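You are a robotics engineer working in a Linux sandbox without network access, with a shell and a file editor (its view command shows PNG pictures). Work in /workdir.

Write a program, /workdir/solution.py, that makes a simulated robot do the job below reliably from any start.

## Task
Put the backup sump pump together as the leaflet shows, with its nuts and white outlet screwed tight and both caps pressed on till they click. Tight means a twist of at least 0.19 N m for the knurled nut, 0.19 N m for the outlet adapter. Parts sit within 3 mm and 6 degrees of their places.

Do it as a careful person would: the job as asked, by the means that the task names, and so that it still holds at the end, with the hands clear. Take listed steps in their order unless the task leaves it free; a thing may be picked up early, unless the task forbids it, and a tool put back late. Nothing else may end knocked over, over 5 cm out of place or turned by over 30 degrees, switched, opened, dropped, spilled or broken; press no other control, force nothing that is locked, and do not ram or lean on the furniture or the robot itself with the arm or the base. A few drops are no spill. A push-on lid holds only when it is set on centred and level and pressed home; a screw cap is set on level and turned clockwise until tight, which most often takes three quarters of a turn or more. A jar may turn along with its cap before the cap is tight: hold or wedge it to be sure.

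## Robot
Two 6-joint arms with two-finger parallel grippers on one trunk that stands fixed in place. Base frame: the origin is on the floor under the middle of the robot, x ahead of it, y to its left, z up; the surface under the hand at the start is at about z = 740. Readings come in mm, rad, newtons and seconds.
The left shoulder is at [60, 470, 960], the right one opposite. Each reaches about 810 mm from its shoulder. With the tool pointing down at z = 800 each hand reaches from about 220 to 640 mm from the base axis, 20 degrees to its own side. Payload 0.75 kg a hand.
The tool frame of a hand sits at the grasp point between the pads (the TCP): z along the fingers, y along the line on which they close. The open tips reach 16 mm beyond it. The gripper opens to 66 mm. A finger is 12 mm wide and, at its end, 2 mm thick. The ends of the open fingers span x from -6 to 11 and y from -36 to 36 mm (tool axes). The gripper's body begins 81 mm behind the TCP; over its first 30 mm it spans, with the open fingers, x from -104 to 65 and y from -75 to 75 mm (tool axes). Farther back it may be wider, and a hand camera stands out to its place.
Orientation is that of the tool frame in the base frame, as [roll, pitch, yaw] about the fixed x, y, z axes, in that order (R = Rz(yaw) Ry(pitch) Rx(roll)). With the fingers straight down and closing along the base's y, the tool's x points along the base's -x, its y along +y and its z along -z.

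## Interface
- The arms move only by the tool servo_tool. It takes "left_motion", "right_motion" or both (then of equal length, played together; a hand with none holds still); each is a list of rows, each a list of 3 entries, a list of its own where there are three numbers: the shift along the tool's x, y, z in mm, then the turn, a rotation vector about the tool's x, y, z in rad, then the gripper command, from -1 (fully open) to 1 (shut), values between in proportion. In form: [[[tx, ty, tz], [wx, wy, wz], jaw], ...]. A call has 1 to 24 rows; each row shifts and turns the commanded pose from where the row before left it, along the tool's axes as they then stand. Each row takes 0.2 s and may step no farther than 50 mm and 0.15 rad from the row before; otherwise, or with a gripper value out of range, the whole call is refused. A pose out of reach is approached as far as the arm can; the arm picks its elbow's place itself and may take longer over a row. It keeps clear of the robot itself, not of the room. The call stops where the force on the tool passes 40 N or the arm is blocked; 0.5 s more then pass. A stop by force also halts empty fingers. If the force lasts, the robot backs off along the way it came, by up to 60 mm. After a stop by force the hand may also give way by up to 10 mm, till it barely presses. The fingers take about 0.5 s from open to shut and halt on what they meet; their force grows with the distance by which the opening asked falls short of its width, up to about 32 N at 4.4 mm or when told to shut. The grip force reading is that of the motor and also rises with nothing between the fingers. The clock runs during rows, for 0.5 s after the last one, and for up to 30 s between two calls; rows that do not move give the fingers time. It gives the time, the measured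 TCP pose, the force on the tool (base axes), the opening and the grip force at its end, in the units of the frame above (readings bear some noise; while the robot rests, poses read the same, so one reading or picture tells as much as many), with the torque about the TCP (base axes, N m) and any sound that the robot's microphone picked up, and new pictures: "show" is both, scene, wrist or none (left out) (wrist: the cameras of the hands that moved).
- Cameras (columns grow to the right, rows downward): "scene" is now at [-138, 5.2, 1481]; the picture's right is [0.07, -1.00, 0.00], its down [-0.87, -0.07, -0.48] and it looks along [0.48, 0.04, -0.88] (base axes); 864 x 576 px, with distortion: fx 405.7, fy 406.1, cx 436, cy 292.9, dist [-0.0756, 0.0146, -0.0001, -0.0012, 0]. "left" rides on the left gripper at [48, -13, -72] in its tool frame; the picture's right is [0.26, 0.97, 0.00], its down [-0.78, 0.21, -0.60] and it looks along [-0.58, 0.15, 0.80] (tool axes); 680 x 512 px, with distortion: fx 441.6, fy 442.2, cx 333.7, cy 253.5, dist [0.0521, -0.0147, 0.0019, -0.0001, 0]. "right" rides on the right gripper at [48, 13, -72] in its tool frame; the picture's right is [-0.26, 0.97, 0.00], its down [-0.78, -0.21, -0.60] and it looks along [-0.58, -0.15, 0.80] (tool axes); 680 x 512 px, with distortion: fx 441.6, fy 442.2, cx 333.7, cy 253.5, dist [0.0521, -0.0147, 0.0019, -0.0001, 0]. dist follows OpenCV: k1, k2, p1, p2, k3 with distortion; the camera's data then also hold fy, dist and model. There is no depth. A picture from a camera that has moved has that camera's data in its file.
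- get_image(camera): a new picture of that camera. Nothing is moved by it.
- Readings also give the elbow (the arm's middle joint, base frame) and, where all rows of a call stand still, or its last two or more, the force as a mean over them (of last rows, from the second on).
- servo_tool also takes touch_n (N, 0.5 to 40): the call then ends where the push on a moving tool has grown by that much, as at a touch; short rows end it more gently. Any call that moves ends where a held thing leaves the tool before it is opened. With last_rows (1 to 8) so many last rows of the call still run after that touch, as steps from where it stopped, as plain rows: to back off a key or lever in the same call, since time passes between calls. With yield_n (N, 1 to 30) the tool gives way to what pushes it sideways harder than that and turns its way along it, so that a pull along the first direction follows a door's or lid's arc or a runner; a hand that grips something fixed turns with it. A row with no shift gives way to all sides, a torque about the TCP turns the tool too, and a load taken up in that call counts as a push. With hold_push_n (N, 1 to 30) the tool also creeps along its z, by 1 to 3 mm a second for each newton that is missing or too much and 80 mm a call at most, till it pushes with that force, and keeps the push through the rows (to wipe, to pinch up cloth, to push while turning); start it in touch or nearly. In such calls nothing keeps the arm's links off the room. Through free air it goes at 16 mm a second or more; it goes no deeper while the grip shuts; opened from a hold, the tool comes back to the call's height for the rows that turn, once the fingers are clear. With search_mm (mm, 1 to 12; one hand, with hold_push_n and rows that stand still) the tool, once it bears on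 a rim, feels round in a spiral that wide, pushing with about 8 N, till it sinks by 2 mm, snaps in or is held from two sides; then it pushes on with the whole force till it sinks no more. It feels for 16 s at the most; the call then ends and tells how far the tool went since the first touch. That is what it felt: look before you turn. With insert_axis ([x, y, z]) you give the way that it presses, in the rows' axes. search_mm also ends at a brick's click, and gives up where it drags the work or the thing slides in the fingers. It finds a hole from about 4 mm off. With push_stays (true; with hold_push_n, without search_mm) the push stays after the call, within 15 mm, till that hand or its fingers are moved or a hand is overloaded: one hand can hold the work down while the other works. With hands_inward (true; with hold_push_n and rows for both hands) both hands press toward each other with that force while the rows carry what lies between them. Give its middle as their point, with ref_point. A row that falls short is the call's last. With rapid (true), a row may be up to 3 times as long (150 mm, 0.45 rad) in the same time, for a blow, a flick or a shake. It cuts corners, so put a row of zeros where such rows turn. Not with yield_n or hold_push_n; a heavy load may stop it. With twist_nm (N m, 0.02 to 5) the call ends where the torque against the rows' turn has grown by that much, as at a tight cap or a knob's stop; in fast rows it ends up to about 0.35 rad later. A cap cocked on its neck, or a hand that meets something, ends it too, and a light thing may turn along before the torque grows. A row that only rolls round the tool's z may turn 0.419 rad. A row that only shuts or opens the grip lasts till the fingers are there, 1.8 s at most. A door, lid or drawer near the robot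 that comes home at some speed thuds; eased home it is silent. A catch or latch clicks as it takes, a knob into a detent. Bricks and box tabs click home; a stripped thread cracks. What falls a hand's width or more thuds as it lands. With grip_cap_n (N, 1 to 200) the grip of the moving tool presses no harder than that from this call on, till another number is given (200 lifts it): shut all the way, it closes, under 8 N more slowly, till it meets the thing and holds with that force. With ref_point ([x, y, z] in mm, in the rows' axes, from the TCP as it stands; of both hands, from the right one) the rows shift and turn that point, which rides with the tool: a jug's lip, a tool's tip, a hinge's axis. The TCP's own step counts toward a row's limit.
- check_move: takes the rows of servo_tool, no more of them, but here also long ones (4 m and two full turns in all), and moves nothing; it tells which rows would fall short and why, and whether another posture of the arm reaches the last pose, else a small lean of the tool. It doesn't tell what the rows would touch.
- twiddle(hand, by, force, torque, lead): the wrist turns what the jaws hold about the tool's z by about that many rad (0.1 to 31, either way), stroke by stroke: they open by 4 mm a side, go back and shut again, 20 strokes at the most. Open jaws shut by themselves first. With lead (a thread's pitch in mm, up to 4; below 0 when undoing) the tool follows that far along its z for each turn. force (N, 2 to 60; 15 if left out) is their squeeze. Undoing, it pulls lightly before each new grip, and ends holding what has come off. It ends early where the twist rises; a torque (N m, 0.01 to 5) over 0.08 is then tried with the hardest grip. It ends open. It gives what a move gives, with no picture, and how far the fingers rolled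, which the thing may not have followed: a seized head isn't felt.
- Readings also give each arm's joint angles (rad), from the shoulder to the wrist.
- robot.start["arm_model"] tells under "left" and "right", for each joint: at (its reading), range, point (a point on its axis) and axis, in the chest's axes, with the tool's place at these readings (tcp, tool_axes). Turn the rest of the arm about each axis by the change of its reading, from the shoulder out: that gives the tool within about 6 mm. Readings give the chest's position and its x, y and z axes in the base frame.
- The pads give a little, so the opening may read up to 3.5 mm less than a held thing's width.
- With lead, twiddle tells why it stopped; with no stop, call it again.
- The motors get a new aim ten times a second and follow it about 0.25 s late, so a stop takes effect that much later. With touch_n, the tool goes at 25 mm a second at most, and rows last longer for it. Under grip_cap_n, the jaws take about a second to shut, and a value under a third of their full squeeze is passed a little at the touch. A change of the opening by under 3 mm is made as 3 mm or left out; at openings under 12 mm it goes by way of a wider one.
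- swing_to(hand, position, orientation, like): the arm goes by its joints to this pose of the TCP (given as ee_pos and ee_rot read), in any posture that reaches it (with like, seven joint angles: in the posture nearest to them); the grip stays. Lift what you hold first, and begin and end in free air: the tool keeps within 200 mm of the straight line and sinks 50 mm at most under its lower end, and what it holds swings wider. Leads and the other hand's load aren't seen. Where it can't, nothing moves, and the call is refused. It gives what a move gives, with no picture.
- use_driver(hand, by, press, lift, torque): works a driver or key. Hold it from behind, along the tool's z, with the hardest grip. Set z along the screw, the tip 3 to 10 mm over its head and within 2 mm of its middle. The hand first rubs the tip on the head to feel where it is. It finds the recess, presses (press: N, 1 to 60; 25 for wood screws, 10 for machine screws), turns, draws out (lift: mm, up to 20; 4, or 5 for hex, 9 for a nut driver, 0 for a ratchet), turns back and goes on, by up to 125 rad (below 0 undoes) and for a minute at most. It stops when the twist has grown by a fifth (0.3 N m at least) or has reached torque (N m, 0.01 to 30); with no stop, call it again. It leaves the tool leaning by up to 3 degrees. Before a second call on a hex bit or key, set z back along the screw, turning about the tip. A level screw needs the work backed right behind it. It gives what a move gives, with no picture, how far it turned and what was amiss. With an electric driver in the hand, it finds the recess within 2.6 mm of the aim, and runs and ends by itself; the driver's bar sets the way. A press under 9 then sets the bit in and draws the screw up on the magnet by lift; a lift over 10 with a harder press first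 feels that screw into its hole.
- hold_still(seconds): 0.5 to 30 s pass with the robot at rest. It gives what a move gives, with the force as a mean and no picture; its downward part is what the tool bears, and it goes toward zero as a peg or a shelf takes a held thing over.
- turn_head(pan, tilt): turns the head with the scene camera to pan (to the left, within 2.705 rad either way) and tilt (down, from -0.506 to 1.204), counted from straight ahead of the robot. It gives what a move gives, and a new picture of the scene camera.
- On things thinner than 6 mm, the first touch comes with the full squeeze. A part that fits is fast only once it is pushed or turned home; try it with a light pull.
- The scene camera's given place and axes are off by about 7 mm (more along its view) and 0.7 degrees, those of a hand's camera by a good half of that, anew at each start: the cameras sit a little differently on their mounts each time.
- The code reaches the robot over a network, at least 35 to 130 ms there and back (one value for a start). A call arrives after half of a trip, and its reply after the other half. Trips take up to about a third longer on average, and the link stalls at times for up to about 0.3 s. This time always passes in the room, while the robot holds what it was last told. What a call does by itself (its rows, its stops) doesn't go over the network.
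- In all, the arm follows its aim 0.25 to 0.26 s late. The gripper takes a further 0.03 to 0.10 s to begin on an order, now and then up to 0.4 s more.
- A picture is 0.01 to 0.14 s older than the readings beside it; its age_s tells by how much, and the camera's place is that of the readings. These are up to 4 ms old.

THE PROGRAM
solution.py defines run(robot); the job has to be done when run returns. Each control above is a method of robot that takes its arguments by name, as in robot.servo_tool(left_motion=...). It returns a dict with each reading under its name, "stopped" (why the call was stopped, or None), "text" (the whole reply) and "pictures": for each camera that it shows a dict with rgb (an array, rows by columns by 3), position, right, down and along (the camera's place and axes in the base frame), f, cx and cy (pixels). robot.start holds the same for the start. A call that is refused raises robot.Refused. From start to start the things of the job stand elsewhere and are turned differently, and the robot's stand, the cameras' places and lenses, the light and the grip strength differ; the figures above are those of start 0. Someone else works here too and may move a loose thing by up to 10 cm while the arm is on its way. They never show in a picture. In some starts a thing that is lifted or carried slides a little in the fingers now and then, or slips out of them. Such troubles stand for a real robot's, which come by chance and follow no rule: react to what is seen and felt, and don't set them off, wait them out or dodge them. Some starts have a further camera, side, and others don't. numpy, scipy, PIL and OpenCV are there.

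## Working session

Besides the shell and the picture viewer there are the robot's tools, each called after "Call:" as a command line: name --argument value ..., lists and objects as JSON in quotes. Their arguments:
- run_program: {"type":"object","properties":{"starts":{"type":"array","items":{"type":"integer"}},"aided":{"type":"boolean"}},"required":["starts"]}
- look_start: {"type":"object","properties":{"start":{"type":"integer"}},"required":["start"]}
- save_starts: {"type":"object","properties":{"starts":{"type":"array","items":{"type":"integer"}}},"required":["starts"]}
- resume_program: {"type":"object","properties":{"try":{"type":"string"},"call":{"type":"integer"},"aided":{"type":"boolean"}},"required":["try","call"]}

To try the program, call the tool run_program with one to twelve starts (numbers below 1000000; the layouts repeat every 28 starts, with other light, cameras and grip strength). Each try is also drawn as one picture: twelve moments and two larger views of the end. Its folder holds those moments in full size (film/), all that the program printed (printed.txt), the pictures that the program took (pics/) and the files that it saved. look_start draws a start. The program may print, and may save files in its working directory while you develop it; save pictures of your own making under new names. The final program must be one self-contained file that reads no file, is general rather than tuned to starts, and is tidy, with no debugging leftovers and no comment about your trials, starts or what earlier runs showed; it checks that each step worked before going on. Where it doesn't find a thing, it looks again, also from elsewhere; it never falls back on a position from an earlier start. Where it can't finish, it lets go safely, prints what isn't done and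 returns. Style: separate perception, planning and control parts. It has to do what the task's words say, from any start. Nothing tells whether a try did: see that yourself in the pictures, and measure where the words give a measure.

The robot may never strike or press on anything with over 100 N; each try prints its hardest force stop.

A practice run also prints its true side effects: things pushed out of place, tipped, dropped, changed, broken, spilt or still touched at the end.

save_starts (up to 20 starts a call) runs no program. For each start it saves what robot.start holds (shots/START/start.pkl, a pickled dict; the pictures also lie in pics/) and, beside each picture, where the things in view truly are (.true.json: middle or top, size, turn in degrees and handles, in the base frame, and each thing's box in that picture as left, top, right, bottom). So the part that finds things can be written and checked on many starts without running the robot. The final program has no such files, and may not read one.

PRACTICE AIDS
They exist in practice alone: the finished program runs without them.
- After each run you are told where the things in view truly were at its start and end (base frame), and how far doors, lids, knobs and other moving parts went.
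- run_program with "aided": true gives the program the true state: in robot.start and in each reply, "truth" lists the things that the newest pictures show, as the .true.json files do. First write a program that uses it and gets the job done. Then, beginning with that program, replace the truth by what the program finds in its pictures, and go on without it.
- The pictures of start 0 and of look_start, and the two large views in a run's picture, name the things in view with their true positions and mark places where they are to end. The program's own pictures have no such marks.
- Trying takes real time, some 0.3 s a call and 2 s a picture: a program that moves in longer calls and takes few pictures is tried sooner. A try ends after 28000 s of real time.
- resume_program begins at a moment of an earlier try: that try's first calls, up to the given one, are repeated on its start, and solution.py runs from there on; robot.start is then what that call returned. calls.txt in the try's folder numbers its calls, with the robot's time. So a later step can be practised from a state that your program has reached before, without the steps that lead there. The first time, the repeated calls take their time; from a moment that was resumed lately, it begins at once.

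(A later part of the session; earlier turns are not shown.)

```bash
cd /workdir/dev; cat src/40_world.py src/45_bench.py
```

```text
# ======================================================================================
# Perception: one estimate of the arms' errors and of where all things are
# ======================================================================================

class ArmModel:
    """How an arm's true pose differs from its readings."""
    OFFSETS, SAG, BASE, WOBBLE, MOUNT = (slice(6 * i, 6 * i + 6) for i in range(5))
    SPREADS = np.r_[np.radians([1.5, 1.5, 2, 3, 2.5, 2]), np.radians([0, 0.08, 0.12, 0.5, 0.5, 0]),
                    [3.0] * 3, [0.008] * 3, [0.8] * 3, [0.004] * 3, [0.25] * 3, [0.002] * 3]

    def __init__(self, hand, slot):
        self.hand, self.slot = hand, slot
        self.errors = np.zeros(len(self.SPREADS))
        self.mount = nominal_mount(hand)
        self.joints, self.width = None, OPEN
        self.bench_tone, self.window = None, None

    def base(self):
        return shift(SHOULDER[self.hand]) @ from_twist(self.errors[self.BASE])

    def bend(self, joints):
        return self.errors[self.OFFSETS] + self.errors[self.SAG] * gravity_torques(joints)

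    def frames(self, joints):
        frames = [self.base() @ frame for frame in link_frames(joints + self.bend(joints))]
        return frames[:6] + [frames[6] @ from_twist(self.errors[self.WOBBLE])]

    def tool(self, joints=None):
        return self.frames(self.joints if joints is None else joints)[6]

    def camera_on_tool(self):
        return self.mount @ from_twist(self.errors[self.MOUNT])

    def camera(self):
        return self.tool() @ self.camera_on_tool()

    def readings_for(self, tool):
        """Joint readings at which the tool truly has this pose, and how far the elbow is then bent."""
        true = joints_for(inverse(self.base()) @ tool @ inverse(from_twist(self.errors[self.WOBBLE])))
        joints = true - self.bend(true - self.errors[self.OFFSETS])
        return joints, np.minimum(true[..., 2], joints[..., 2]) - ELBOW_STRAIGHT

    def locate(self, size):
        """The tool's pose, and its twist in the base frame for each of the estimate's errors."""
        frames = self.frames(self.joints)
        axes = np.array([adjoint(frame)[:, 3 + axis] for frame, axis in zip(frames, JOINT_AXES)]).T
        jacobian = np.zeros((6, size))
        jacobian[:, self.slot] = np.hstack([axes, axes * gravity_torques(self.joints), adjoint(self.base()),
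                                            adjoint(frames[6]), np.zeros((6, 6))])
        return frames[6], jacobian

    def correct(self, change):
        self.errors += change[self.slot]


class Thing:
    """A part or a piece of furniture. Its pose is given in the frame of what carries it, if anything does."""

    def __init__(self, name, slot):
        self.name, self.shape, self.slot = name, SHAPES[name], slot
        self.carrier, self.local = None, None
        self.misses = 0

    @property
    def known(self):
        return self.local is not None and (self.carrier is None or self.in_hand or self.carrier.known)

    @property
    def pose(self):
        if self.carrier is None:
            return self.local
        return (self.carrier.tool() if self.in_hand else self.carrier.pose) @ self.local

    @property
    def in_hand(self):
        return isinstance(self.carrier, ArmModel)

    @property
    def place(self):
        return self.pose[:3, 3]

    def locate(self, size):
        base, jacobian = self.carrier.locate(size) if self.carrier else (np.eye(4), np.zeros((6, size)))
        jacobian[:, self.slot] += adjoint(base @ self.local)
        return base @ self.local, jacobian

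    def correct(self, change):
        if self.local is not None:
            self.local = self.local @ from_twist(change[self.slot])


def spread_of(across, up, tilt, yaw):
    """Covariance of a pose whose errors are given along and about the level and the upright axes."""
    return np.diag(np.square([across, across, up, tilt, tilt, yaw]))


def turned(covariance, pose):
    """A covariance given in the axes that hold a pose, in the pose's own axes."""
    axes = np.kron(np.eye(2), pose[:3, :3])
    return axes.T @ covariance @ axes


class World:
    """A Kalman filter over the arms' errors and the things' poses, fed by the edges in the pictures."""

    def __init__(self, names):
        count = len(ArmModel.SPREADS)
        self.arms = {hand: ArmModel(hand, slice(i * count, (i + 1) * count)) for i, hand in enumerate(SIDE)}
        self.things = [Thing(name, slice(2 * count + 6 * i, 2 * count + 6 * i + 6)) for i, name in enumerate(names)]
        self.covariance = np.diag(np.r_[ArmModel.SPREADS, ArmModel.SPREADS, np.ones(6 * len(names))] ** 2)
        self.size = len(self.covariance)

    def __getitem__(self, name):
        return next(thing for thing in self.things if thing.name == name)

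    def known(self, but=()):
        return [thing for thing in self.things if thing.known and thing not in but]

    def put(self, thing, pose, covariance, carrier=None):
        """Start a thing's estimate anew at a pose in the base frame, with a covariance in the base frame's axes."""
        base = np.eye(4) if carrier is None else carrier.locate(self.size)[0]
        thing.carrier, thing.local, thing.misses = carrier, inverse(base) @ pose, 0
        self.covariance[thing.slot], self.covariance[:, thing.slot] = 0, 0
        self.loosen(thing, covariance)

    def loosen(self, thing, covariance):
        self.covariance[thing.slot, thing.slot] += turned(covariance, thing.pose)

    def let_slide(self, thing, size=1.0):
        """Allow for a held thing's sliding and swivelling between the pads."""
        motion = adjoint(inverse(thing.local) @ lift(FINGERTIP - 6)) * (0.3, 0.08, 0.3, 0.003, 0.01, 0.003) * size
        self.covariance[thing.slot, thing.slot] += motion @ motion.T

    def spin(self, thing, rotation):
        """Take a thing as turned in its own frame."""
        axes = np.eye(self.size)
        axes[thing.slot, thing.slot] = adjoint(inverse(rotation))
        thing.local, self.covariance = thing.local @ rotation, axes @ self.covariance @ axes.T

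    def lose(self, thing):
        thing.carrier = thing.local = None

    def moved(self, hand, joints, width):
        """Take new readings. The part of the error that no model explains changes with the distance gone."""
        arm = self.arms[hand]
        gone = 0 if arm.joints is None else norm((joints - arm.joints) * (1, 1, 1, 0.7, 0.7, 0.4))
        arm.joints, arm.width = joints, width
        if gone > 0.003:
            keep = 0.96 * np.exp(-gone / 0.7)
            index = np.arange(self.size)[arm.slot][arm.WOBBLE]
            arm.errors[arm.WOBBLE] *= keep
            self.covariance[index] *= keep
            self.covariance[:, index] *= keep
            self.covariance[index, index] += (1 - keep ** 2) * arm.SPREADS[arm.WOBBLE] ** 2

    def seen_from(self, hand, thing):
        """A thing's pose in a camera's frame, and that pose's twist for each of the estimate's errors."""
        arm = self.arms[hand]
        tool, motion = arm.locate(self.size)
        camera = tool @ arm.camera_on_tool()
        motion[:, arm.slot][:, arm.MOUNT] = adjoint(camera)
        pose, jacobian = thing.locate(self.size)
        return inverse(camera) @ pose, adjoint(inverse(pose)) @ (jacobian - motion)

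    def scene(self, hand, but=()):
        to_camera = inverse(self.arms[hand].camera())
        return [(thing.shape, to_camera @ thing.pose) for thing in self.known(but)]

    def absorb(self, hand, thing, fit):
        total = np.zeros(self.size)
        for _ in range(3):
            pose, jacobian = self.seen_from(hand, thing)
            link = self.covariance @ jacobian.T
            gain = link @ np.linalg.inv(np.eye(6) + fit.information @ jacobian @ link)
            change = gain @ (fit.information @ (to_twist(inverse(pose) @ fit.pose) + jacobian @ total) + fit.pull) - total
            total += change
            for member in [*self.arms.values(), *self.things]:
                member.correct(change)
        self.covariance -= gain @ fit.information @ link.T
        self.covariance = (self.covariance + self.covariance.T) / 2

    def develop(self, hand, picture):
        """Mask the hands in a picture and take the bench top's colour from it."""
        arm, other = self.arms[hand], self.arms[OTHER[hand]]
        picture.hide_fingers(arm.camera_on_tool(), arm.width)
        if norm(other.tool()[:3, 3] - arm.tool()[:3, 3]) < 250:
            spheres = hand_spheres(other.hand, other.width)
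            picture.hide_balls(carry(inverse(arm.camera()) @ other.tool(), spheres[:, :3]), spheres[:, 3])
        pixels = picture.grid(8).reshape(-1, 2)
        rays, tone = picture.rays(pixels), picture.at(picture.tone, pixels)
        x, y, _ = self.on_plane(hand, rays, TABLE).T
        bare = picture.at(picture.free, pixels) & (cast_scene(self.scene(hand), rays)[1] < 0)
        bare &= (x > 240) & (x < 850) & (y > -460) & (y < 680) & (tone[:, 1] - tone[:, 2] > 0.15) & (tone[:, 0] > 3.9)
        if arm.bench_tone is not None:
            bare &= norm((tone - arm.bench_tone)[:, 1:]) < 0.12
        if bare.mean() > 0.04:
            tone = tone[bare][::3]
            support = (norm((tone[:, None] - tone[::4]) * (0.2, 1, 1)) < 0.05).sum(1)
            arm.bench_tone = np.median(tone[norm((tone - tone[support.argmax()]) * (0.2, 1, 1)) < 0.07], 0)
        picture.bench = np.median(tone, 0) if arm.bench_tone is None else arm.bench_tone
        return picture

    def on_plane(self, hand, rays, height):
        camera = self.arms[hand].camera()
        rays = rays @ camera[:3, :3].T
        return camera[:3, 3] + rays * (height - camera[2, 3]) / np.minimum(rays[:, 2:], -1e-3)

    def shown_area(self, hand, picture, thing):
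        """Roughly how many pixels of a thing the picture should show."""
        hull = carry(inverse(self.arms[hand].camera()) @ thing.pose, thing.shape.hull)
        pixels = picture.project(hull)
        shown = (hull[:, 2] > 20) & picture.at(picture.free, pixels)
        return cv2.contourArea(cv2.convexHull(pixels[shown].astype(np.float32))) * shown.mean() if shown.any() else 0.0

    def measure(self, hand, picture, thing, reach=None):
        """Fit a thing to a picture, searching as far as it may be off; None if too little of it shows."""
        pose, jacobian = self.seen_from(hand, thing)
        prior = jacobian @ self.covariance @ jacobian.T + spread_of(0.05, 0.05, 1e-3, 1e-3)
        others, match = self.scene(hand, [thing]), match_edges if thing.name in PLAIN else match_colours
        doubt = reach / 3.5 if reach else twist_for_offset(picture, thing.shape, pose, prior, np.zeros(2))[1]
        cover = match(picture, thing.shape, pose, others, min(3.5 * doubt, 90) if doubt > 1.5 else 0)
        if cover.area < max(60, doubt ** 2):
            return None
        start = twist_for_offset(picture, thing.shape, pose, prior, cover.offset)[0]
        fit = fit_edges(picture, thing.shape, pose, prior, others, start, 3 + 1.5 * doubt)
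        return fit and (fit, match(picture, thing.shape, fit.pose, others))

    def track(self, hand, picture, thing, least=0.52):
        """Refine the estimate by a thing in a picture. True if it is there, False if not, None if it can't be told."""
        measured = self.measure(hand, picture, thing)
        if measured is None:
            return None
        fit, cover = measured
        note('       ', thing.name, 'q%.2f c%.2f s%.0f n%d sh%.2f' % (fit.quality, cover.score, fit.surprise, fit.count, cover.share))
        if fit.quality < least or fit.quality + 0.5 * min(cover.score, 0.7) < 0.87 or fit.surprise > 30:
            return False if cover.share > 0.6 and fit.count > 15 else None
        self.absorb(hand, thing, fit)
        return True

    def state(self):
        return (self.covariance.copy(), [arm.errors.copy() for arm in self.arms.values()],
                [thing.local for thing in self.things])

    def restore(self, state):
        self.covariance = state[0].copy()
        for arm, errors in zip(self.arms.values(), state[1]):
            arm.errors = errors.copy()
        for thing, local in zip(self.things, state[2]):
            thing.local = local

    def regain(self, hand, picture, thing):
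        """Look farther round for a thing that may have been pushed or may have slid."""
        before, loose = self.state(), thing.carrier is not None or thing.name == 'ring'
        for size in (3.0, 9.0):
            if thing.in_hand:
                self.let_slide(thing, 2.5 * size)
            else:
                self.loosen(thing, spread_of(size, size * loose, 0.025 * size * loose, 0.015 * size))
            if self.track(hand, picture, thing, 0.66):
                thing.misses = 0
                return True
            self.restore(before)
        return False

    def observe(self, hand, picture, wanted=None, most=7):
        """Refine the estimate by the wanted things and the largest others in a picture. Returns those that were seen.

        If many then disagree, the thing that was fitted first may have misled, and is tried last instead.
        """
        areas = {thing: self.shown_area(hand, picture, thing) * (0.1 if thing.name in PLAIN else 1) for thing in self.known()}
        order = sorted((thing for thing in areas if areas[thing] > 5), key=areas.get, reverse=True)
        order = [thing for rank, thing in enumerate(order) if wanted is None or rank < most or thing in wanted]
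        before, tries = self.state(), []
        for _ in range(3):
            self.restore(before)
            verdicts = {thing: self.track(hand, picture, thing) for thing in order}
            seen, missed = ([thing for thing in order if verdicts[thing] is value] for value in (True, False))
            tries.append((len(seen) - len(missed), self.state(), seen, missed))
            if not seen or len(missed) < max(2, len(seen) / 2):
                break
            order.append(order.pop(order.index(seen[0])))
        _, state, seen, missed = max(tries, key=lambda attempt: attempt[0])
        self.restore(state)
        for thing in seen + missed:
            thing.misses = thing.misses + 1 if thing in missed else 0
        return seen


# ======================================================================================
# Perception: finding things and the free bench top
# ======================================================================================

# The material by which a part is found, and two circles (radius, height) between which it shows.
BADGES = {
    'housing': ('dark', (68, 8), (68, 44)), 'impeller': ('yellow', (33, 3), (20, 7)), 'ring': ('red', (49, 2), (49, 5)),
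    'motor': ('green', (50, 5), (24, 55)), 'nut': ('steel', (10, 17), (6, 17)), 'poppet': ('blue', (9, 10), (3, 34)),
    'adapter': ('white', (22, 6), (19, 44)), 'riser': ('grey', (13, 8), (13, 72)), 'rod': ('brass', (1, 25), (1, 128)),
    'bumper': ('dark', (8, 3), (8, 13)), 'float': ('orange', (19, 8), (19, 44)), 'cap': ('dark', (20, 4), (19, 18)),
    'stop': ('red', (7, 3), (7, 17)),
}


def circle(radius, height, count=8):
    return radius * heading(np.arange(count) * 2 * np.pi / count) + (0, 0, height)


def unexplained(world, hand, picture):
    """Map of the pixels that show neither the fingers nor a known thing."""
    taken = np.zeros(picture.free.shape, np.uint8)
    for shape, pose in world.scene(hand):
        picture.mark(taken, carry(pose, shape.hull), 2)
    return picture.free & (taken == 0)


def likely_places(world, hand, picture, thing, level):
    """Places at this level where the picture has the colour of an upright part, with bench top round it."""
    material, low, high = BADGES[thing.name]
    outer, hollow = thing.shape.solids[0, 3], thing.name == 'ring'
    body, around = np.vstack([circle(*ring) for ring in np.linspace(low, high, 3)]), circle(1.15 * outer + 7, 0, 12)
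    colour = picture.likeness(MATERIALS.index(material)) * unexplained(world, hand, picture)
    pixels = picture.grid(3 if outer < 15 else 5).reshape(-1, 2)
    pixels = pixels[picture.at(cv2.blur(colour, (161, 161) if hollow else (13, 13)), pixels) > (0.02 if hollow else 0.2)]
    places = world.on_plane(hand, picture.rays(pixels), level + body[:, 2].mean()) - (0, 0, body[:, 2].mean())
    places = places[norm(places - world.arms[hand].camera()[:3, 3]) < 750]

    def mean(layer, points):
        return picture.at(layer, picture.project(carry(inverse(world.arms[hand].camera()), places[:, None] + points))).mean(1)

    score = mean(colour, body) * (1 - mean(colour, around)) * np.minimum(1, mean(picture.likeness(0), around) / 0.35)
    best = []
    while len(best) < 3 and len(score) and score.max() > 0.4:
        best.append(places[score.argmax()])
        score = score * (norm(places - best[-1]) > outer + 15)
    return best


def likely_yaws(picture, shape, pose):
    """Turns about its axis that bring a shape's side bodies onto their colours, best first."""
    sides = [face for face in shape.faces if norm(face[:2]) > 30 and face[2] == face[4] and face[5] > face[3]]
    points = np.vstack([circle(0.7 * r, (z0 + z1) / 2) + (x, y, 0) for x, y, r, z0, _, z1, _ in sides])
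    weights = np.repeat([face[2] for face in sides], 8)
    yaws = np.radians(np.arange(0, 360, 2.0))
    score = picture.at(picture.likeness(shape.materials[0]), picture.project(carry(pose @ turn(Z, yaws), points))) @ weights
    score = ndimage.gaussian_filter1d(score, 1.5, mode='wrap')
    peaks = np.flatnonzero(score == ndimage.maximum_filter1d(score, 41, mode='wrap'))
    return yaws[peaks[np.argsort(-score[peaks])][:2]]


def turn_motor_by_pins(world, hand, picture, motor):
    """Of the three turns that fit the motor's lugs, adopt the one that has its pins where the picture shows them."""
    poses = inverse(world.arms[hand].camera()) @ motor.pose @ turn(Z, np.radians([0, 120, 240]))
    pixels = picture.project(carry(poses, np.vstack([circle(1.5, 72) + (x, y, 0) for x, y in PINS])))
    brass = 1 - picture.at(picture.likeness(MATERIALS.index('dark')), pixels).mean(1)
    if picture.at(picture.free, pixels).all() and brass.max() > max(0.6, brass[0] + 0.2):
        world.spin(motor, turn(Z, np.radians(120 * brass.argmax())))


def adopt(world, hand, picture, thing, poses, covariance, reach):
    """Try a thing at each of these poses and keep the one that the picture bears out best, if any."""
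    trials = []
    for pose in poses:
        for _ in range(3):
            world.put(thing, pose, covariance)
            fit, cover = world.measure(hand, picture, thing, reach) or (None, None)
            if not fit or cover.score < 0.5 or cover.on_bench < 0.3 or fit.quality < 0.35:
                break
            note('      ?', thing.name, pose[:3, 3], 'q%.2f c%.2f s%.0f n%d sh%.2f b%.2f' % (fit.quality, cover.score, fit.surprise, fit.count, cover.share, cover.on_bench))
            if fit.quality > 0.7 and fit.surprise < 25 and cover.share > (0.55 if fit.count > 150 else 0.8):
                trials.append((fit.quality + cover.score, pose, fit))
                break
            found = world.arms[hand].camera() @ fit.pose
            pose = shift((*found[:2, 3], pose[2, 3])) @ turn(Z, bearing(found[:3, 0]))
    if not trials:
        world.lose(thing)
        return False
    _, pose, fit = max(trials, key=lambda trial: trial[0])
    world.put(thing, pose, covariance)
    world.absorb(hand, thing, fit)
    return True


def find_standing(world, hand, picture, thing):
    """Look for a part that stands on the bench; the ring may lie on its rest or half off it."""
    level, up, tilt = {'ring': (TABLE + 9, 5.0, 0.15), 'rod': (TABLE + 4, 1.0, 0.015)}.get(thing.name, (TABLE, 0.3, 0.003))
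    camera = world.arms[hand].camera()
    for place in likely_places(world, hand, picture, thing, level):
        poses, reach = [shift(place)], 4 + 0.1 * thing.shape.radius * picture.lens[0, 0] / norm(place - camera[:3, 3])
        if not thing.shape.round:
            poses = shift(place) @ turn(Z, likely_yaws(picture, thing.shape, inverse(camera) @ shift(place)))
        if adopt(world, hand, picture, thing, poses, spread_of(80, up, tilt, 0.01 if thing.shape.round else 0.3), reach):
            return True
    return False


def find_rack(world, hand, picture):
    """Look round the rod for the rack that it stands in. The shaft, which is hard to see, stands at the other end."""
    rack, shaft, foot = world['rack'], world['shaft'], np.r_[world['rod'].place[:2], TABLE]
    poses = shift(foot) @ turn(Z, np.radians(np.arange(0, 360, 2.0))) @ shift((-IN_RACK['rod'][0], 0, 0))
    top = np.array([(x, y, 22) for x in range(-40, 81, 10) for y in (-15, 15)], float)
    brightness = [picture.at(picture.tone[..., 0], picture.project(carry(inverse(world.arms[hand].camera()) @ poses, points)))
                  for points in (top, top * (1, 1.7, 1))]
    score = np.clip(brightness[0] - brightness[1], 0, 0.3).mean(1) + 0.2 * np.exp(-((brightness[0] - picture.bench[0] - 0.3) / 0.15) ** 2).mean(1)
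    if adopt(world, hand, picture, rack, poses[[score.argmax()]], spread_of(10, 0.3, 0.003, 0.1), 6) and not shaft.known:
        world.put(shaft, rack.pose @ shift(IN_RACK['shaft']), spread_of(0.6, 0.6, 0.015, 0.01), rack)


def find_missing(world, hand, picture, least=0.0):
    """Look for the things of at least this radius that have no known place, large ones first. Returns those found."""
    missing, failed = [thing for thing in world.things if thing.local is None and thing.shape.radius > least], {'rack', 'shaft'}
    for thing in sorted(missing, key=lambda thing: -thing.shape.radius):
        if thing.name not in failed and not find_standing(world, hand, picture, thing):
            failed.add(thing.name)
    if world['rod'].known and not world['rack'].known:
        find_rack(world, hand, picture)
    return [thing for thing in missing if thing.known]


def well_shown(picture, placed):
    """Whether a small part at each of these points of the camera's frame would show whole and large enough."""
    if 'inner' not in picture.maps:
        picture.maps['inner'] = cv2.erode(picture.free.astype(np.uint8), np.ones((41, 41))) > 0
    return (placed[..., 2] > 100) & (norm(placed) < 520) & picture.at(picture.maps['inner'], picture.project(placed))


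class Bench:
    """A map of the bench top from above. Whatever lies behind or beside the top that was seen is taken as a wall."""
    CELL, LOW, HIGH = 6.0, np.array([150.0, -780.0]), np.array([930.0, 840.0])

    def __init__(self):
        cells = np.stack(np.meshgrid(*map(np.arange, self.LOW, self.HIGH, [self.CELL] * 2), indexing='ij'), -1)
        self.points = np.concatenate([cells, np.full(cells.shape[:2] + (1,), TABLE)], -1)
        self.views, self.votes, self.searched, self.margin, self.bare = np.zeros((5, *cells.shape[:2]))
        self.rest = None
        self.room = np.full(cells.shape[:2], 1e3)

    def add(self, world, hand, picture):
        placed = carry(inverse(world.arms[hand].camera()), self.points)
        pixels = picture.project(placed)
        shown = (placed[..., 2] > 50) & (norm(placed) < 800) & picture.at(unexplained(world, hand, picture), pixels)
        tone = picture.at(picture.tone, pixels) - picture.bench
        self.views += shown
        self.votes += shown & (norm(tone[..., 1:]) < 0.06) & (np.abs(tone[..., 0] + 0.15) < 0.65)
        self.searched += well_shown(picture, placed)

    def update(self, world):
        top = ndimage.binary_opening(self.votes > 0.4 * self.views)
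        if self.rest is None and world['ring'].known:
            self.rest = world['ring'].place
        self.bare = ndimage.distance_transform_edt(ndimage.binary_closing(top)) * self.CELL
        if self.rest is not None:
            self.bare = np.minimum(self.bare, norm(self.points - self.rest) - 85)
        for thing in world.known():
            top |= norm(self.points - thing.place) < thing.shape.radius + 35
        top = ndimage.binary_closing(top, iterations=4)
        regions = ndimage.label(top)[0]
        top = ndimage.binary_fill_holes(regions == np.bincount(regions[top], minlength=1).argmax())
        open_ahead = np.maximum.accumulate(top[::-1])[::-1] & (np.maximum.accumulate(top, 0) <= top)
        walls = ndimage.binary_opening(~top & ~open_ahead, iterations=2)
        self.top, self.tall = top, walls  # dev
        self.margin = ndimage.distance_transform_edt(top) * self.CELL
        self.room = (ndimage.distance_transform_edt(~walls) - ndimage.distance_transform_edt(walls)) * self.CELL

    def at(self, layer, points):
        index = np.clip(np.rint((points[..., :2] - self.LOW) / self.CELL), 0, np.array(layer.shape) - 1).astype(int)
        return layer[index[..., 0], index[..., 1]]

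    def interest(self, near=None):
        """How much each cell is worth a look: on or just past the known top, seldom seen, and near a lost thing's place."""
        beyond = ndimage.distance_transform_edt((self.margin == 0)) * self.CELL
        worth = np.where(self.margin > 0, 1, (self.views == 0) * (beyond < 120)) * 0.3 ** self.searched
        return worth if near is None else worth * (0.02 + np.exp(-(norm(self.points - near) / 130) ** 4))
```

```bash
cd /workdir/dev; cat src/50_plan.py
```

```text
# ======================================================================================
# Planning: holds, free space and paths
# ======================================================================================

JOINT_LOW = np.array([-2.9, -1.6, 0.0, -2.8, 0.4, -2.9])
JOINT_HIGH = np.array([2.9, 1.15, 2.9, 2.8, 2.1, 2.9])
LEAST_BEND = 0.28
DECK = (178.0, 885.0)
LEANS = np.radians([0, 10, 19, 27, 34, 41, 48, 54, -15, -30, -45])
SPINS = turn(Z, np.arange(24) * np.pi / 12)


@dataclass
class Grip:
    """The fingers meet a part this high, this far from their tips and this far from its axis.

    A part that is to be handed over may be taken at one of the lower heights.
    """
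    width: float
    height: float
    depth: float
    offset: float = 0.0
    play: float = 20.0
    lower: tuple = ()

    @property
    def opening(self):
        return min(self.width + self.play, OPEN)

    def fits(self, width):
        """Whether fingers that have shut to this width hold the part."""
        return abs(width + 1 - self.width) < 4

    def holds(self, leans=LEANS, spins=SPINS, height=None, tilt=0.0):
        """Tool poses in the part's frame, for each lean and side and for each spin about the part's axis."""
        pinch = shift(self.depth * UP - PAD_TIP)
        sides = (self.offset, -self.offset) if self.offset else (0,)
        return np.array([spins @ shift((0, y, height or self.height)) @ turn(X, -np.sign(y) * tilt) @ pointing(0, lean) @ pinch
                         for lean in leans for y in sides])


GRIPS = {
    'housing': Grip(35, 35, 9, offset=58.5, play=18),
    'shaft': Grip(8, 65, 9, lower=(32, 40)), 'impeller': Grip(24, 40, 10), 'ring': Grip(7.3, 4, 3.5, offset=49.3, play=16),
    'motor': Grip(56, 45, 13), 'nut': Grip(24.4, 11.5, 5.5), 'poppet': Grip(11.8, 33, 5.5), 'adapter': Grip(43, 37, 9),
    'riser': Grip(33.4, 62, 13, lower=(22,)), 'rod': Grip(8, 118, 11, lower=(50, 75)), 'bumper': Grip(22, 9, 5.5),
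    'float': Grip(48, 33, 11), 'cap': Grip(49.4, 10.5, 6.5), 'stop': Grip(20.8, 10.5, 6.5),
}


def part_spheres(shape, pose):
    """Small spheres on the rims of a part's solids."""
    points = [(x, y, z) + radius * direction for x, y, _, radius, low, high in shape.solids
              for z in np.linspace(low, high, 2 + int((high - low) / 25))
              for direction in heading(np.linspace(0, 2 * np.pi, 4 + int(radius / 3), endpoint=False))]
    return np.c_[carry(pose, np.array(points)), np.zeros(len(points))]


def padded(spheres):
    """Radii of a hand's spheres, with an allowance that grows away from the fingertips."""
    return spheres[:, 3] + 0.035 * norm(spheres[:, :3] - FINGERTIP * UP)


class Space:
    """What a hand has to keep clear of: bodies (shape, pose), and the other hand if that is named."""

    def __init__(self, world, bench, but=(), extra=(), other=None):
        self.world, self.bench, self.other = world, bench, other
        self.bodies = [(thing.shape, thing.pose) for thing in world.known(but) if not thing.in_hand] + list(extra)

    def distance(self, points, limit=70.0):
        """Signed distance of points from all things, the bench top, the tall furniture and the robot's deck."""
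        x, _, z = points.T
        nearest = np.minimum(z - TABLE + 3, corner_distance(x - DECK[0], z - DECK[1]))
        nearest = np.minimum(nearest, self.bench.at(self.bench.room, points))
        for shape, pose in self.bodies:
            hull = carry(pose, shape.hull)
            near = np.flatnonzero(((points > hull.min(0) - limit) & (points < hull.max(0) + limit)).all(1))
            nearest[near] = np.minimum(nearest[near], shape.distance(carry(inverse(pose), points[near])))
        if self.other:
            arm = self.world.arms[self.other]
            spheres, local = hand_spheres(self.other, arm.width), carry(inverse(arm.tool()), points)
            near = np.flatnonzero(norm(local) < 300)
            nearest[near] = np.minimum(nearest[near], (cdist(local[near], spheres[:, :3]) - padded(spheres)).min(1))
        return nearest

    def clearance(self, tools, spheres):
        """The least gap of the spheres at each tool pose."""
        centres = carry(tools, spheres[:, :3])
        return (self.distance(centres.reshape(-1, 3)).reshape(centres.shape[:-1]) - padded(spheres)).min(-1)

    def posture_cost(self, hand, tools):
        """How awkward the arm is at each tool pose; infinite if out of reach."""
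        joints, bend = self.world.arms[hand].readings_for(tools)
        cost = (6 * np.maximum(0, 0.6 - bend) + 2 * np.maximum(0, 0.8 - joints[..., 4]) + 0.5 * joints[..., 3] ** 2
                + 0.12 * joints[..., 5] ** 2 + 1.2 * tilt_of(tools @ turn(Y, np.pi)))
        reached = (bend > LEAST_BEND) & ((joints > JOINT_LOW) & (joints < JOINT_HIGH)).all(-1)
        return np.where(reached, cost, np.inf)

    def cost(self, hand, tools, width, rise):
        """Cost of being at each tool pose, and that much above it, with the fingers this wide; infinite if it can't be."""
        cost = np.maximum(self.posture_cost(hand, tools), self.posture_cost(hand, lift(rise) @ tools))
        reached = np.isfinite(cost)
        cost[reached] += gap_cost(self.clearance(tools[reached], hand_spheres(hand, width)))
        return cost


def gap_cost(gap):
    return np.where(gap > 0.5, 0.35 * np.maximum(0, 7 - gap), 20 - 5 * gap) + np.where(gap > -2, 0, np.inf)


def cheapest(cost):
    return np.unravel_index(np.argmin(cost), np.shape(cost))


def between(start, end, step, angle=0.1):
    """Poses along the straight way from one pose to another, without the first."""
    offset, twist = end[:3, 3] - start[:3, 3], to_twist(inverse(start) @ end)
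    count = int(max(norm(offset) / step, norm(twist[3:]) / angle)) + 1
    return np.array([shift(offset * k) @ start @ from_twist(np.r_[0, 0, 0, twist[3:] * k])
                     for k in np.arange(1, count + 1) / count])


def within_reach(arm, tool):
    """A tool pose, drawn towards the shoulder as far as the arm needs."""
    inward = heading(bearing(SHOULDER[arm.hand] - spot(tool, (0, 0, -HAND_LENGTH))))
    options = shift(np.outer(np.arange(0, 200, 2.0), inward)) @ tool
    return options[np.argmax(arm.readings_for(options)[1] > 0.6 * LEAST_BEND)]


def plan_path(space, arm, goal, spheres):
    """Joint readings along a way to a tool pose: direct if that is clear, else up, over and down."""
    start, best = arm.tool(), (-np.inf, None)
    for height in (0, 800, 830, 870, 910, 950, 1000, 1060):
        up, over = (within_reach(arm, lift(max(0.0, height - tool[2, 3])) @ tool) for tool in (start, goal))
        rising, sinking = (arm.readings_for(between(a, b, 25))[0] for a, b in ((start, up), (over, goal)))
        first, last = rising[-1], arm.readings_for(over)[0]
        count = int(np.abs((last - first) * (1.6, 1.6, 1.2, 1, 1, 0.8)).max() / 0.05) + 1
        joints = np.vstack([rising, np.linspace(first, last, count + 1)[1:], sinking])
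        tools = arm.tool(joints)
        from_ends = np.minimum(norm(tools[:, :3, 3] - start[:3, 3]), norm(tools[:, :3, 3] - goal[:3, 3]))
        gaps = space.clearance(np.array([start, *tools]), spheres)
        wanted = np.minimum(min(gaps[0], gaps[-1]) - 2 + 0.12 * from_ends, 28)
        spare = (gaps[1:] - wanted).min()
        best = max(best, (spare, joints), key=lambda option: option[0])
        if spare >= 0:
            break
    return best[1]


FIRST_VIEWS = (((470, 300), 350, -0.1, 1.3), ((640, 220), 430, 0.2, 0.5), ((600, -50), 450, 0.3, -0.3),
               ((330, -50), 420, 0.0, 0.6), ((340, 170), 400, -0.25, -0.7))


def viewing(hand, targets, distance, lean, spin):
    """Tool poses from which the hand's camera has these points in view, above the gap between the fingers."""
    sight = spot(nominal_mount(hand), unit(np.array([0, -0.25, 1])) * distance)
    return shift(targets) @ pointing(bearing(targets - SHOULDER[hand]), lean) @ turn(Z, spin * SIDE[hand]) @ shift(-sight)


def best_view(space, hand, window, interest):
    """The tool pose whose picture, masked like the window, shows most of what is of interest; and how much."""
    points, weights = space.bench.points[::4, ::4].reshape(-1, 3), interest[::4, ::4].ravel()
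    points, weights = (values[weights > 0.02 * weights.max()] for values in (points, weights))
    targets = space.bench.points[8::14, 8::14].reshape(-1, 3)
    ways = itertools.product((300, 400), (-0.3, 0.1, 0.5), (-0.7, 0.3, 1.3))
    tools = np.concatenate([viewing(hand, targets, *way) for way in ways])
    tools = tools[space.posture_cost(hand, tools) < 3]
    tools = tools[space.clearance(tools, hand_spheres(hand, OPEN)) > 25]
    gains = well_shown(window, carry(inverse(tools @ nominal_mount(hand)), points)) @ weights
    return gains.max(), tools[gains.argmax()]


# ======================================================================================
# Planning: how each part gets to its seat
# ======================================================================================

RESTAGING, HANDING_OVER = 5.0, 7.0
STROKE_STEP = np.radians(5)
MEETING_PLACE = np.array([370.0, 0.0, 990.0])


@dataclass
class Seat:
    """A part's place in the frame of the part that takes it, with heights above that place.

    At the entry the two parts first meet, and at the release the fingers let go. A part with a pitch is then screwed
    down, and one that clicks is pressed on.
    """
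    name: str
    base: str
    place: tuple
    entry: float
    release: float = 0.0
    pitch: float = 0.0
    clicks: bool = False


SEATS = [
    Seat('shaft', 'housing', (0, 0, 6), 18), Seat('impeller', 'shaft', (0, 0, 20), 56),
    Seat('ring', 'housing', (0, 0, 46), 4, 4), Seat('motor', 'housing', (0, 0, 52), 32),
    *[Seat('nut', 'housing', (x, y, 72), 12, 6, pitch=1.0) for x, y in STUDS],
    Seat('poppet', 'housing', (*OUTLET, 36), 18), Seat('adapter', 'housing', (*OUTLET, 50), 12, 7, pitch=2.2),
    Seat('riser', 'adapter', (0, 0, 25), 22), Seat('rod', 'housing', (*SOCKET, 12), 18),
    Seat('bumper', 'rod', (0, 0, 21), 114, 4), Seat('float', 'rod', (0, 0, 35), 100),
    Seat('cap', 'motor', (0, 0, 62), 11, 4, clicks=True), Seat('stop', 'rod', (0, 0, 123), 12, 4, clicks=True),
]


@dataclass
class Leg:
    """One carry of a part: the hand, its pose in the part's frame, and where to: 'goal', 'bench' or 'hand'."""
    cost: float
    hand: str = None
    hold: np.ndarray = None
    to: str = 'goal'
    site: np.ndarray = None


def blindness(hand, holds):
    """Cost of holds in which the hand's camera doesn't see the foot of the part."""
    x, y, z = np.moveaxis(inverse(holds @ nominal_mount(hand))[..., :3, 3], -1, 0)
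    return 8 * np.clip(np.abs(np.arctan2(y, z)) - 0.42, 0, 0.3)


def delivery_costs(space, thing, goal, rise):
    """For each hand and each of a part's usual holds, the cost of bringing the part down to a goal."""
    grip = GRIPS[thing.name]
    holds = grip.holds()
    costs = np.array([space.cost(hand, goal @ holds, grip.width + 8, rise) + blindness(hand, holds[:, :1]) for hand in SIDE])
    return np.broadcast_to(costs.min(-1, keepdims=True), costs.shape) if thing.shape.round else costs


def plan_leg(space, thing, to_go, spots=()):
    """The first carry of the cheapest route to a goal, by way of free spots on the bench if that is cheaper."""
    grip = GRIPS[thing.name]
    holds = grip.holds()

    def costs(site):
        return np.array([space.cost(hand, site @ holds, grip.opening, 40) for hand in SIDE])

    taking, target = costs(thing.pose), np.full(to_go.shape, -1)
    sites = [site @ spin for site in spots for spin in (SPINS[:1] if thing.shape.round else SPINS[::3])]
    if sites and (taking + to_go).min() > to_go.min() + RESTAGING:
        tables = np.array([costs(site) for site in spots])
        tables = (tables.min(-1, keepdims=True) if thing.shape.round else
                  np.array([np.roll(table, -k, -1) for table in tables for k in range(0, len(SPINS), 3)]))
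        for _ in range(2):
            onward = tables + (tables + to_go).min((1, 2, 3), keepdims=True) + RESTAGING
            target, to_go = np.where(onward.min(0) < to_go, onward.argmin(0), target), np.minimum(onward.min(0), to_go)
    best = cheapest(taking + to_go)
    leg = Leg((taking + to_go)[best], list(SIDE)[best[0]], holds[best[1:]])
    if target[best] >= 0:
        leg.to, leg.site = 'bench', sites[target[best]]
    return leg


def plan_meeting(space, thing, giver, given, to_go):
    """How the other hand takes a part out of the giver's hold: the cost, the part's pose in the air and the new hold."""
    grip, taker = GRIPS[thing.name], OTHER[giver]
    cost = to_go[list(SIDE).index(taker)].ravel()
    holds, cost = grip.holds().reshape(-1, 4, 4)[np.isfinite(cost)], cost[np.isfinite(cost)]
    giving, taking = hand_spheres(giver, grip.width + 12), hand_spheres(taker, grip.opening)
    gaps = np.full(len(holds), np.inf)
    for giver_back, taker_back in ((0, 0), (0, 25), (0, 55), (25, 0), (55, 0)):
        centres = carry(holds @ lift(-taker_back), taking[:, :3]).reshape(-1, 3)
        distances = cdist(centres, carry(given @ lift(-giver_back), giving[:, :3])) - padded(giving)
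        gaps = np.minimum(gaps, (distances.min(1).reshape(len(holds), len(taking)) - padded(taking)).min(1))
    cost = cost + gap_cost(gaps - 2)
    best = np.argsort(cost)[:30]
    if not len(best) or np.isinf(cost[best[0]]):
        return np.inf, None, None
    aims = np.concatenate([pointing(np.arange(12) * np.pi / 6, lean) for lean in (0.25, 0.6, 0.95, 1.3)])
    tools = (shift(MEETING_PLACE) @ aims[:, None] @ SPINS[::2]).reshape(-1, 4, 4)
    tools = tools[space.posture_cost(giver, tools) < 5]
    takers = tools[:, None] @ inverse(given) @ holds[best]
    crossing = sum(np.maximum(0, 70 - SIDE[hand] * spot(poses, -HAND_LENGTH * UP)[..., 1])
                   for hand, poses in ((giver, tools[:, None]), (taker, takers)))
    total = (space.posture_cost(giver, tools)[:, None] + cost[best] + 0.05 * crossing
             + np.maximum(space.posture_cost(taker, takers), space.posture_cost(taker, takers @ lift(-70))))
    offer, hold = cheapest(total)
    return total.min(), tools[offer] @ inverse(given), holds[best[hold]]


def plan_handover(space, thing, to_go):
    """The cheapest way to pick a part up so that the other hand can take it over."""
    grip, options = GRIPS[thing.name], []
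    for hand, height in itertools.product(SIDE, grip.lower):
        holds = grip.holds(height=height)
        costs = space.cost(hand, thing.pose @ holds, grip.opening, 40)
        options += [(row.min(), hand, circuit[row.argmin()]) for row, circuit in zip(costs, holds) if np.isfinite(row.min())]
    legs = [Leg(cost + HANDING_OVER + plan_meeting(space, thing, hand, hold, to_go)[0], hand, hold, 'hand')
            for cost, hand, hold in options]
    return min(legs, key=lambda leg: leg.cost, default=Leg(np.inf))


def free_spots(space, thing, remoteness, count=8):
    """Poses on the bare bench top with room for the fingers, the least remote first."""
    if thing.name in IN_RACK:
        return []
    points = space.bench.points[::3, ::3].reshape(-1, 3)
    points = points[space.bench.at(space.bench.bare, points) > thing.shape.radius + 14]
    for shape, pose in space.bodies:
        for x, y, _, radius, _, top in shape.solids:
            room = radius + thing.shape.radius + 16 + 0.25 * min(pose[2, 3] + top - TABLE, 160)
            points = points[norm((points - spot(pose, (x, y, 0)))[:, :2]) > room]
    spots = []
    while len(points) and len(spots) < count:
        spots.append(points[remoteness(points).argmin()])
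        points = points[norm(points - spots[-1]) > 55]
    return [shift(place) for place in spots]


def reach_to(points):
    """Level distances of points from the left and the right shoulder."""
    return np.array([norm((points - shoulder)[..., :2]) for shoulder in SHOULDER.values()])


def plan_route(space, thing, goal, rise):
    """The first carry on the cheapest of all routes to a goal."""
    to_go = delivery_costs(space, thing, goal, rise)
    leg = plan_leg(space, thing, to_go, free_spots(space, thing, lambda points: reach_to(points).max(0)))
    if leg.cost > to_go.min() + HANDING_OVER + 4:
        leg = min(leg, plan_handover(space, thing, to_go), key=lambda option: option.cost)
    note('leg', thing.name, leg.hand, leg.to, leg.cost, 'goal', to_go.min((1, 2)), 'lean', leg.hold is not None and np.degrees(np.pi - tilt_of(leg.hold)))
    return leg


def best_spin(space, hand, thing, site, rise):
    """The turn about its axis with which a held part is best brought to a site; None if there is no way."""
    spins = turn(Z, np.arange(48) * np.pi / 24) if thing.shape.round else SPINS[:1]
    cost = space.cost(hand, site @ spins @ inverse(thing.local), GRIPS[thing.name].width + 8, rise)
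    return spins[cost.argmin()] if np.isfinite(cost.min()) else None


def plan_stroke(space, name, site):
    """The hand and the tool poses, in the site's frame, of the widest clockwise stroke on a screw part; and its cost."""
    grip, options = GRIPS[name], []
    holds = grip.holds(LEANS[:4], turn(Z, -np.arange(72) * STROKE_STEP)) @ shift((1.5, 0, 0))
    for hand, circuit in itertools.product(SIDE, holds):
        cost = space.cost(hand, site @ circuit, grip.width + 7, 15)
        order = np.roll(np.arange(len(circuit)), -cost.argmax())
        runs, count = ndimage.label(cost[order] < 5.5)
        for run in (order[runs == label] for label in range(1, count + 1)):
            run = run[max(0, len(run) - 29) // 2:][:29]
            options.append((40 / len(run) + 0.5 * cost[run].mean() + 6 * tilt_of(circuit[0] @ turn(Y, np.pi)), hand, circuit[run]))
    return min(options, key=lambda option: option[0], default=(np.inf, None, None))


# ======================================================================================
# Planning: drawing the housing within reach
# ======================================================================================

TUG, TUG_SKEWS, TUG_REACH = 28.0, np.radians([-26, 0, 26]), 695.0
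SCREW_REACH, CARRY_REACH = 580.0, 650.0


def plan_drag(world, bench):
    """The cheapest series of tugs (hand, direction, pose) on the housing, and the parts that are in its way.

    The housing is too heavy to lift, and a hand can only draw it roughly towards its own shoulder.
    """
    housing = world['housing']
    things = world.known([housing])
    discs = np.array([(*spot(thing.pose, (x, y, 0)), radius + (24 if thing.shape.radius < 45 else 8), index)
                      for index, thing in enumerate(things) for x, y, _, radius, _, _ in thing.shape.solids]
                     + [(*bench.rest, 72, len(things))])
    prices = [{'rack': np.inf, 'ring': np.inf, 'shaft': np.inf, 'rod': np.inf, 'motor': 5.0}.get(thing.name, 1.5) for thing in things]
    prices, axes = prices + [np.inf], housing.pose[:3, :2]
    screws = np.vstack([STUDS, OUTLET]) @ axes.T

    def depths(place):
        local = (discs[:, :3] - place) @ axes
        return discs[:, 3] - housing.shape.distance(np.c_[local, np.full(len(local), 10.0)])

    def awkwardness(place):
        return ((np.maximum(0, reach_to(place + screws).min(0) - SCREW_REACH) ** 2).sum() / 150
                + np.maximum(0, reach_to(place).min(0) - 520) * 0.01
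                + np.maximum(0, reach_to(place)[np.argmin(reach_to(world['motor'].place))] - CARRY_REACH) ** 2 / 600)

    allowed = np.maximum(depths(housing.place) + 1, 0)
    routes = [(0.0, housing.place, (), frozenset())]
    best = (awkwardness(housing.place), (), frozenset())
    for _ in range(10):
        onward = {}
        for (cost, place, tugs, blockers), hand, skew in itertools.product(routes, SIDE, TUG_SKEWS):
            direction = heading(bearing(SHOULDER[hand] - place) + skew)
            there = place + TUG * direction
            if norm((place - SHOULDER[hand])[:2]) > TUG_REACH or bench.at(bench.margin, there) < 80:
                continue
            met = frozenset(discs[depths(there) > allowed, 4].astype(int)) - blockers
            cost += 0.4 + 0.3 * abs(skew) + sum(prices[index] for index in met) + 0.7 * bool(tugs and tugs[-1][0] != hand)
            cell = (hand, *np.rint(there[:2] / 12))
            if cost < min(best[0], onward.get(cell, (np.inf,))[0]):
                onward[cell] = (cost, there, tugs + ((hand, direction, shift(there - housing.place) @ housing.pose),), blockers | met)
        routes = list(onward.values())
        best = min([best] + [(cost + awkwardness(place), *rest) for cost, place, *rest in routes], key=lambda option: option[0])
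    return best[1], [things[index] for index in best[2]]


def plan_clearing(world, bench, thing, tugs):
    """The carry that takes a part out of the housing's way, towards the hand that will need it."""
    housing, seat = world['housing'], next(seat for seat in SEATS if seat.name == thing.name)
    way = [(housing.shape, shift(offset) @ pose) for _, _, pose in tugs for offset in 22 * heading(np.arange(4) * np.pi / 2)]
    tower = {'adapter': OUTLET, 'rod': SOCKET}.get(seat.base, seat.place[:2])
    user = np.argmin(reach_to(spot(tugs[-1][2], (*tower, 0))))
    spots = free_spots(Space(world, bench, [thing], way), thing,
                       lambda points: norm(points - thing.place) + 3 * np.maximum(0, reach_to(points)[user] - 560), 6)
    space, legs = Space(world, bench), []
    for rank, site in enumerate(spots):
        site = site @ turn(Z, bearing(thing.pose[:3, 0]))
        leg = plan_leg(space, thing, delivery_costs(Space(world, bench, [thing]), thing, site, 40))
        legs.append(Leg(leg.cost + 0.5 * rank, leg.hand, leg.hold, 'bench', site))
    return min(legs, key=lambda leg: leg.cost, default=Leg(np.inf))


def plan_tug(space, hand, direction, last=None):
    """The hold on the chamber's wall for a tug in a direction, best like the last one; None if there is none."""
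    housing, grip = space.world['housing'], GRIPS['housing']
    holds = np.concatenate([grip.holds(np.radians(np.arange(-30, 31, 10)), turn(Z, np.arange(48) * np.pi / 24), tilt=tilt)
                            for tilt in (0.07, 0.15)]).reshape(-1, 4, 4)
    tools = housing.pose @ holds
    askew = 1 - unit((spot(tools, PAD_TIP) - housing.place) * (1, 1, 0)) @ direction
    cost = (space.cost(hand, tools, grip.opening, 40) + 14 * askew + 12 * np.abs(tools[:, 2, 1])
            + 4 * np.maximum(0, 1.1 - space.world.arms[hand].readings_for(tools)[1]))
    if last is not None:
        cost += 1.0 * (np.abs(holds - last).max((1, 2)) > 1e-6)
    return holds[cost.argmin()] if cost.min() < 20 else None
```

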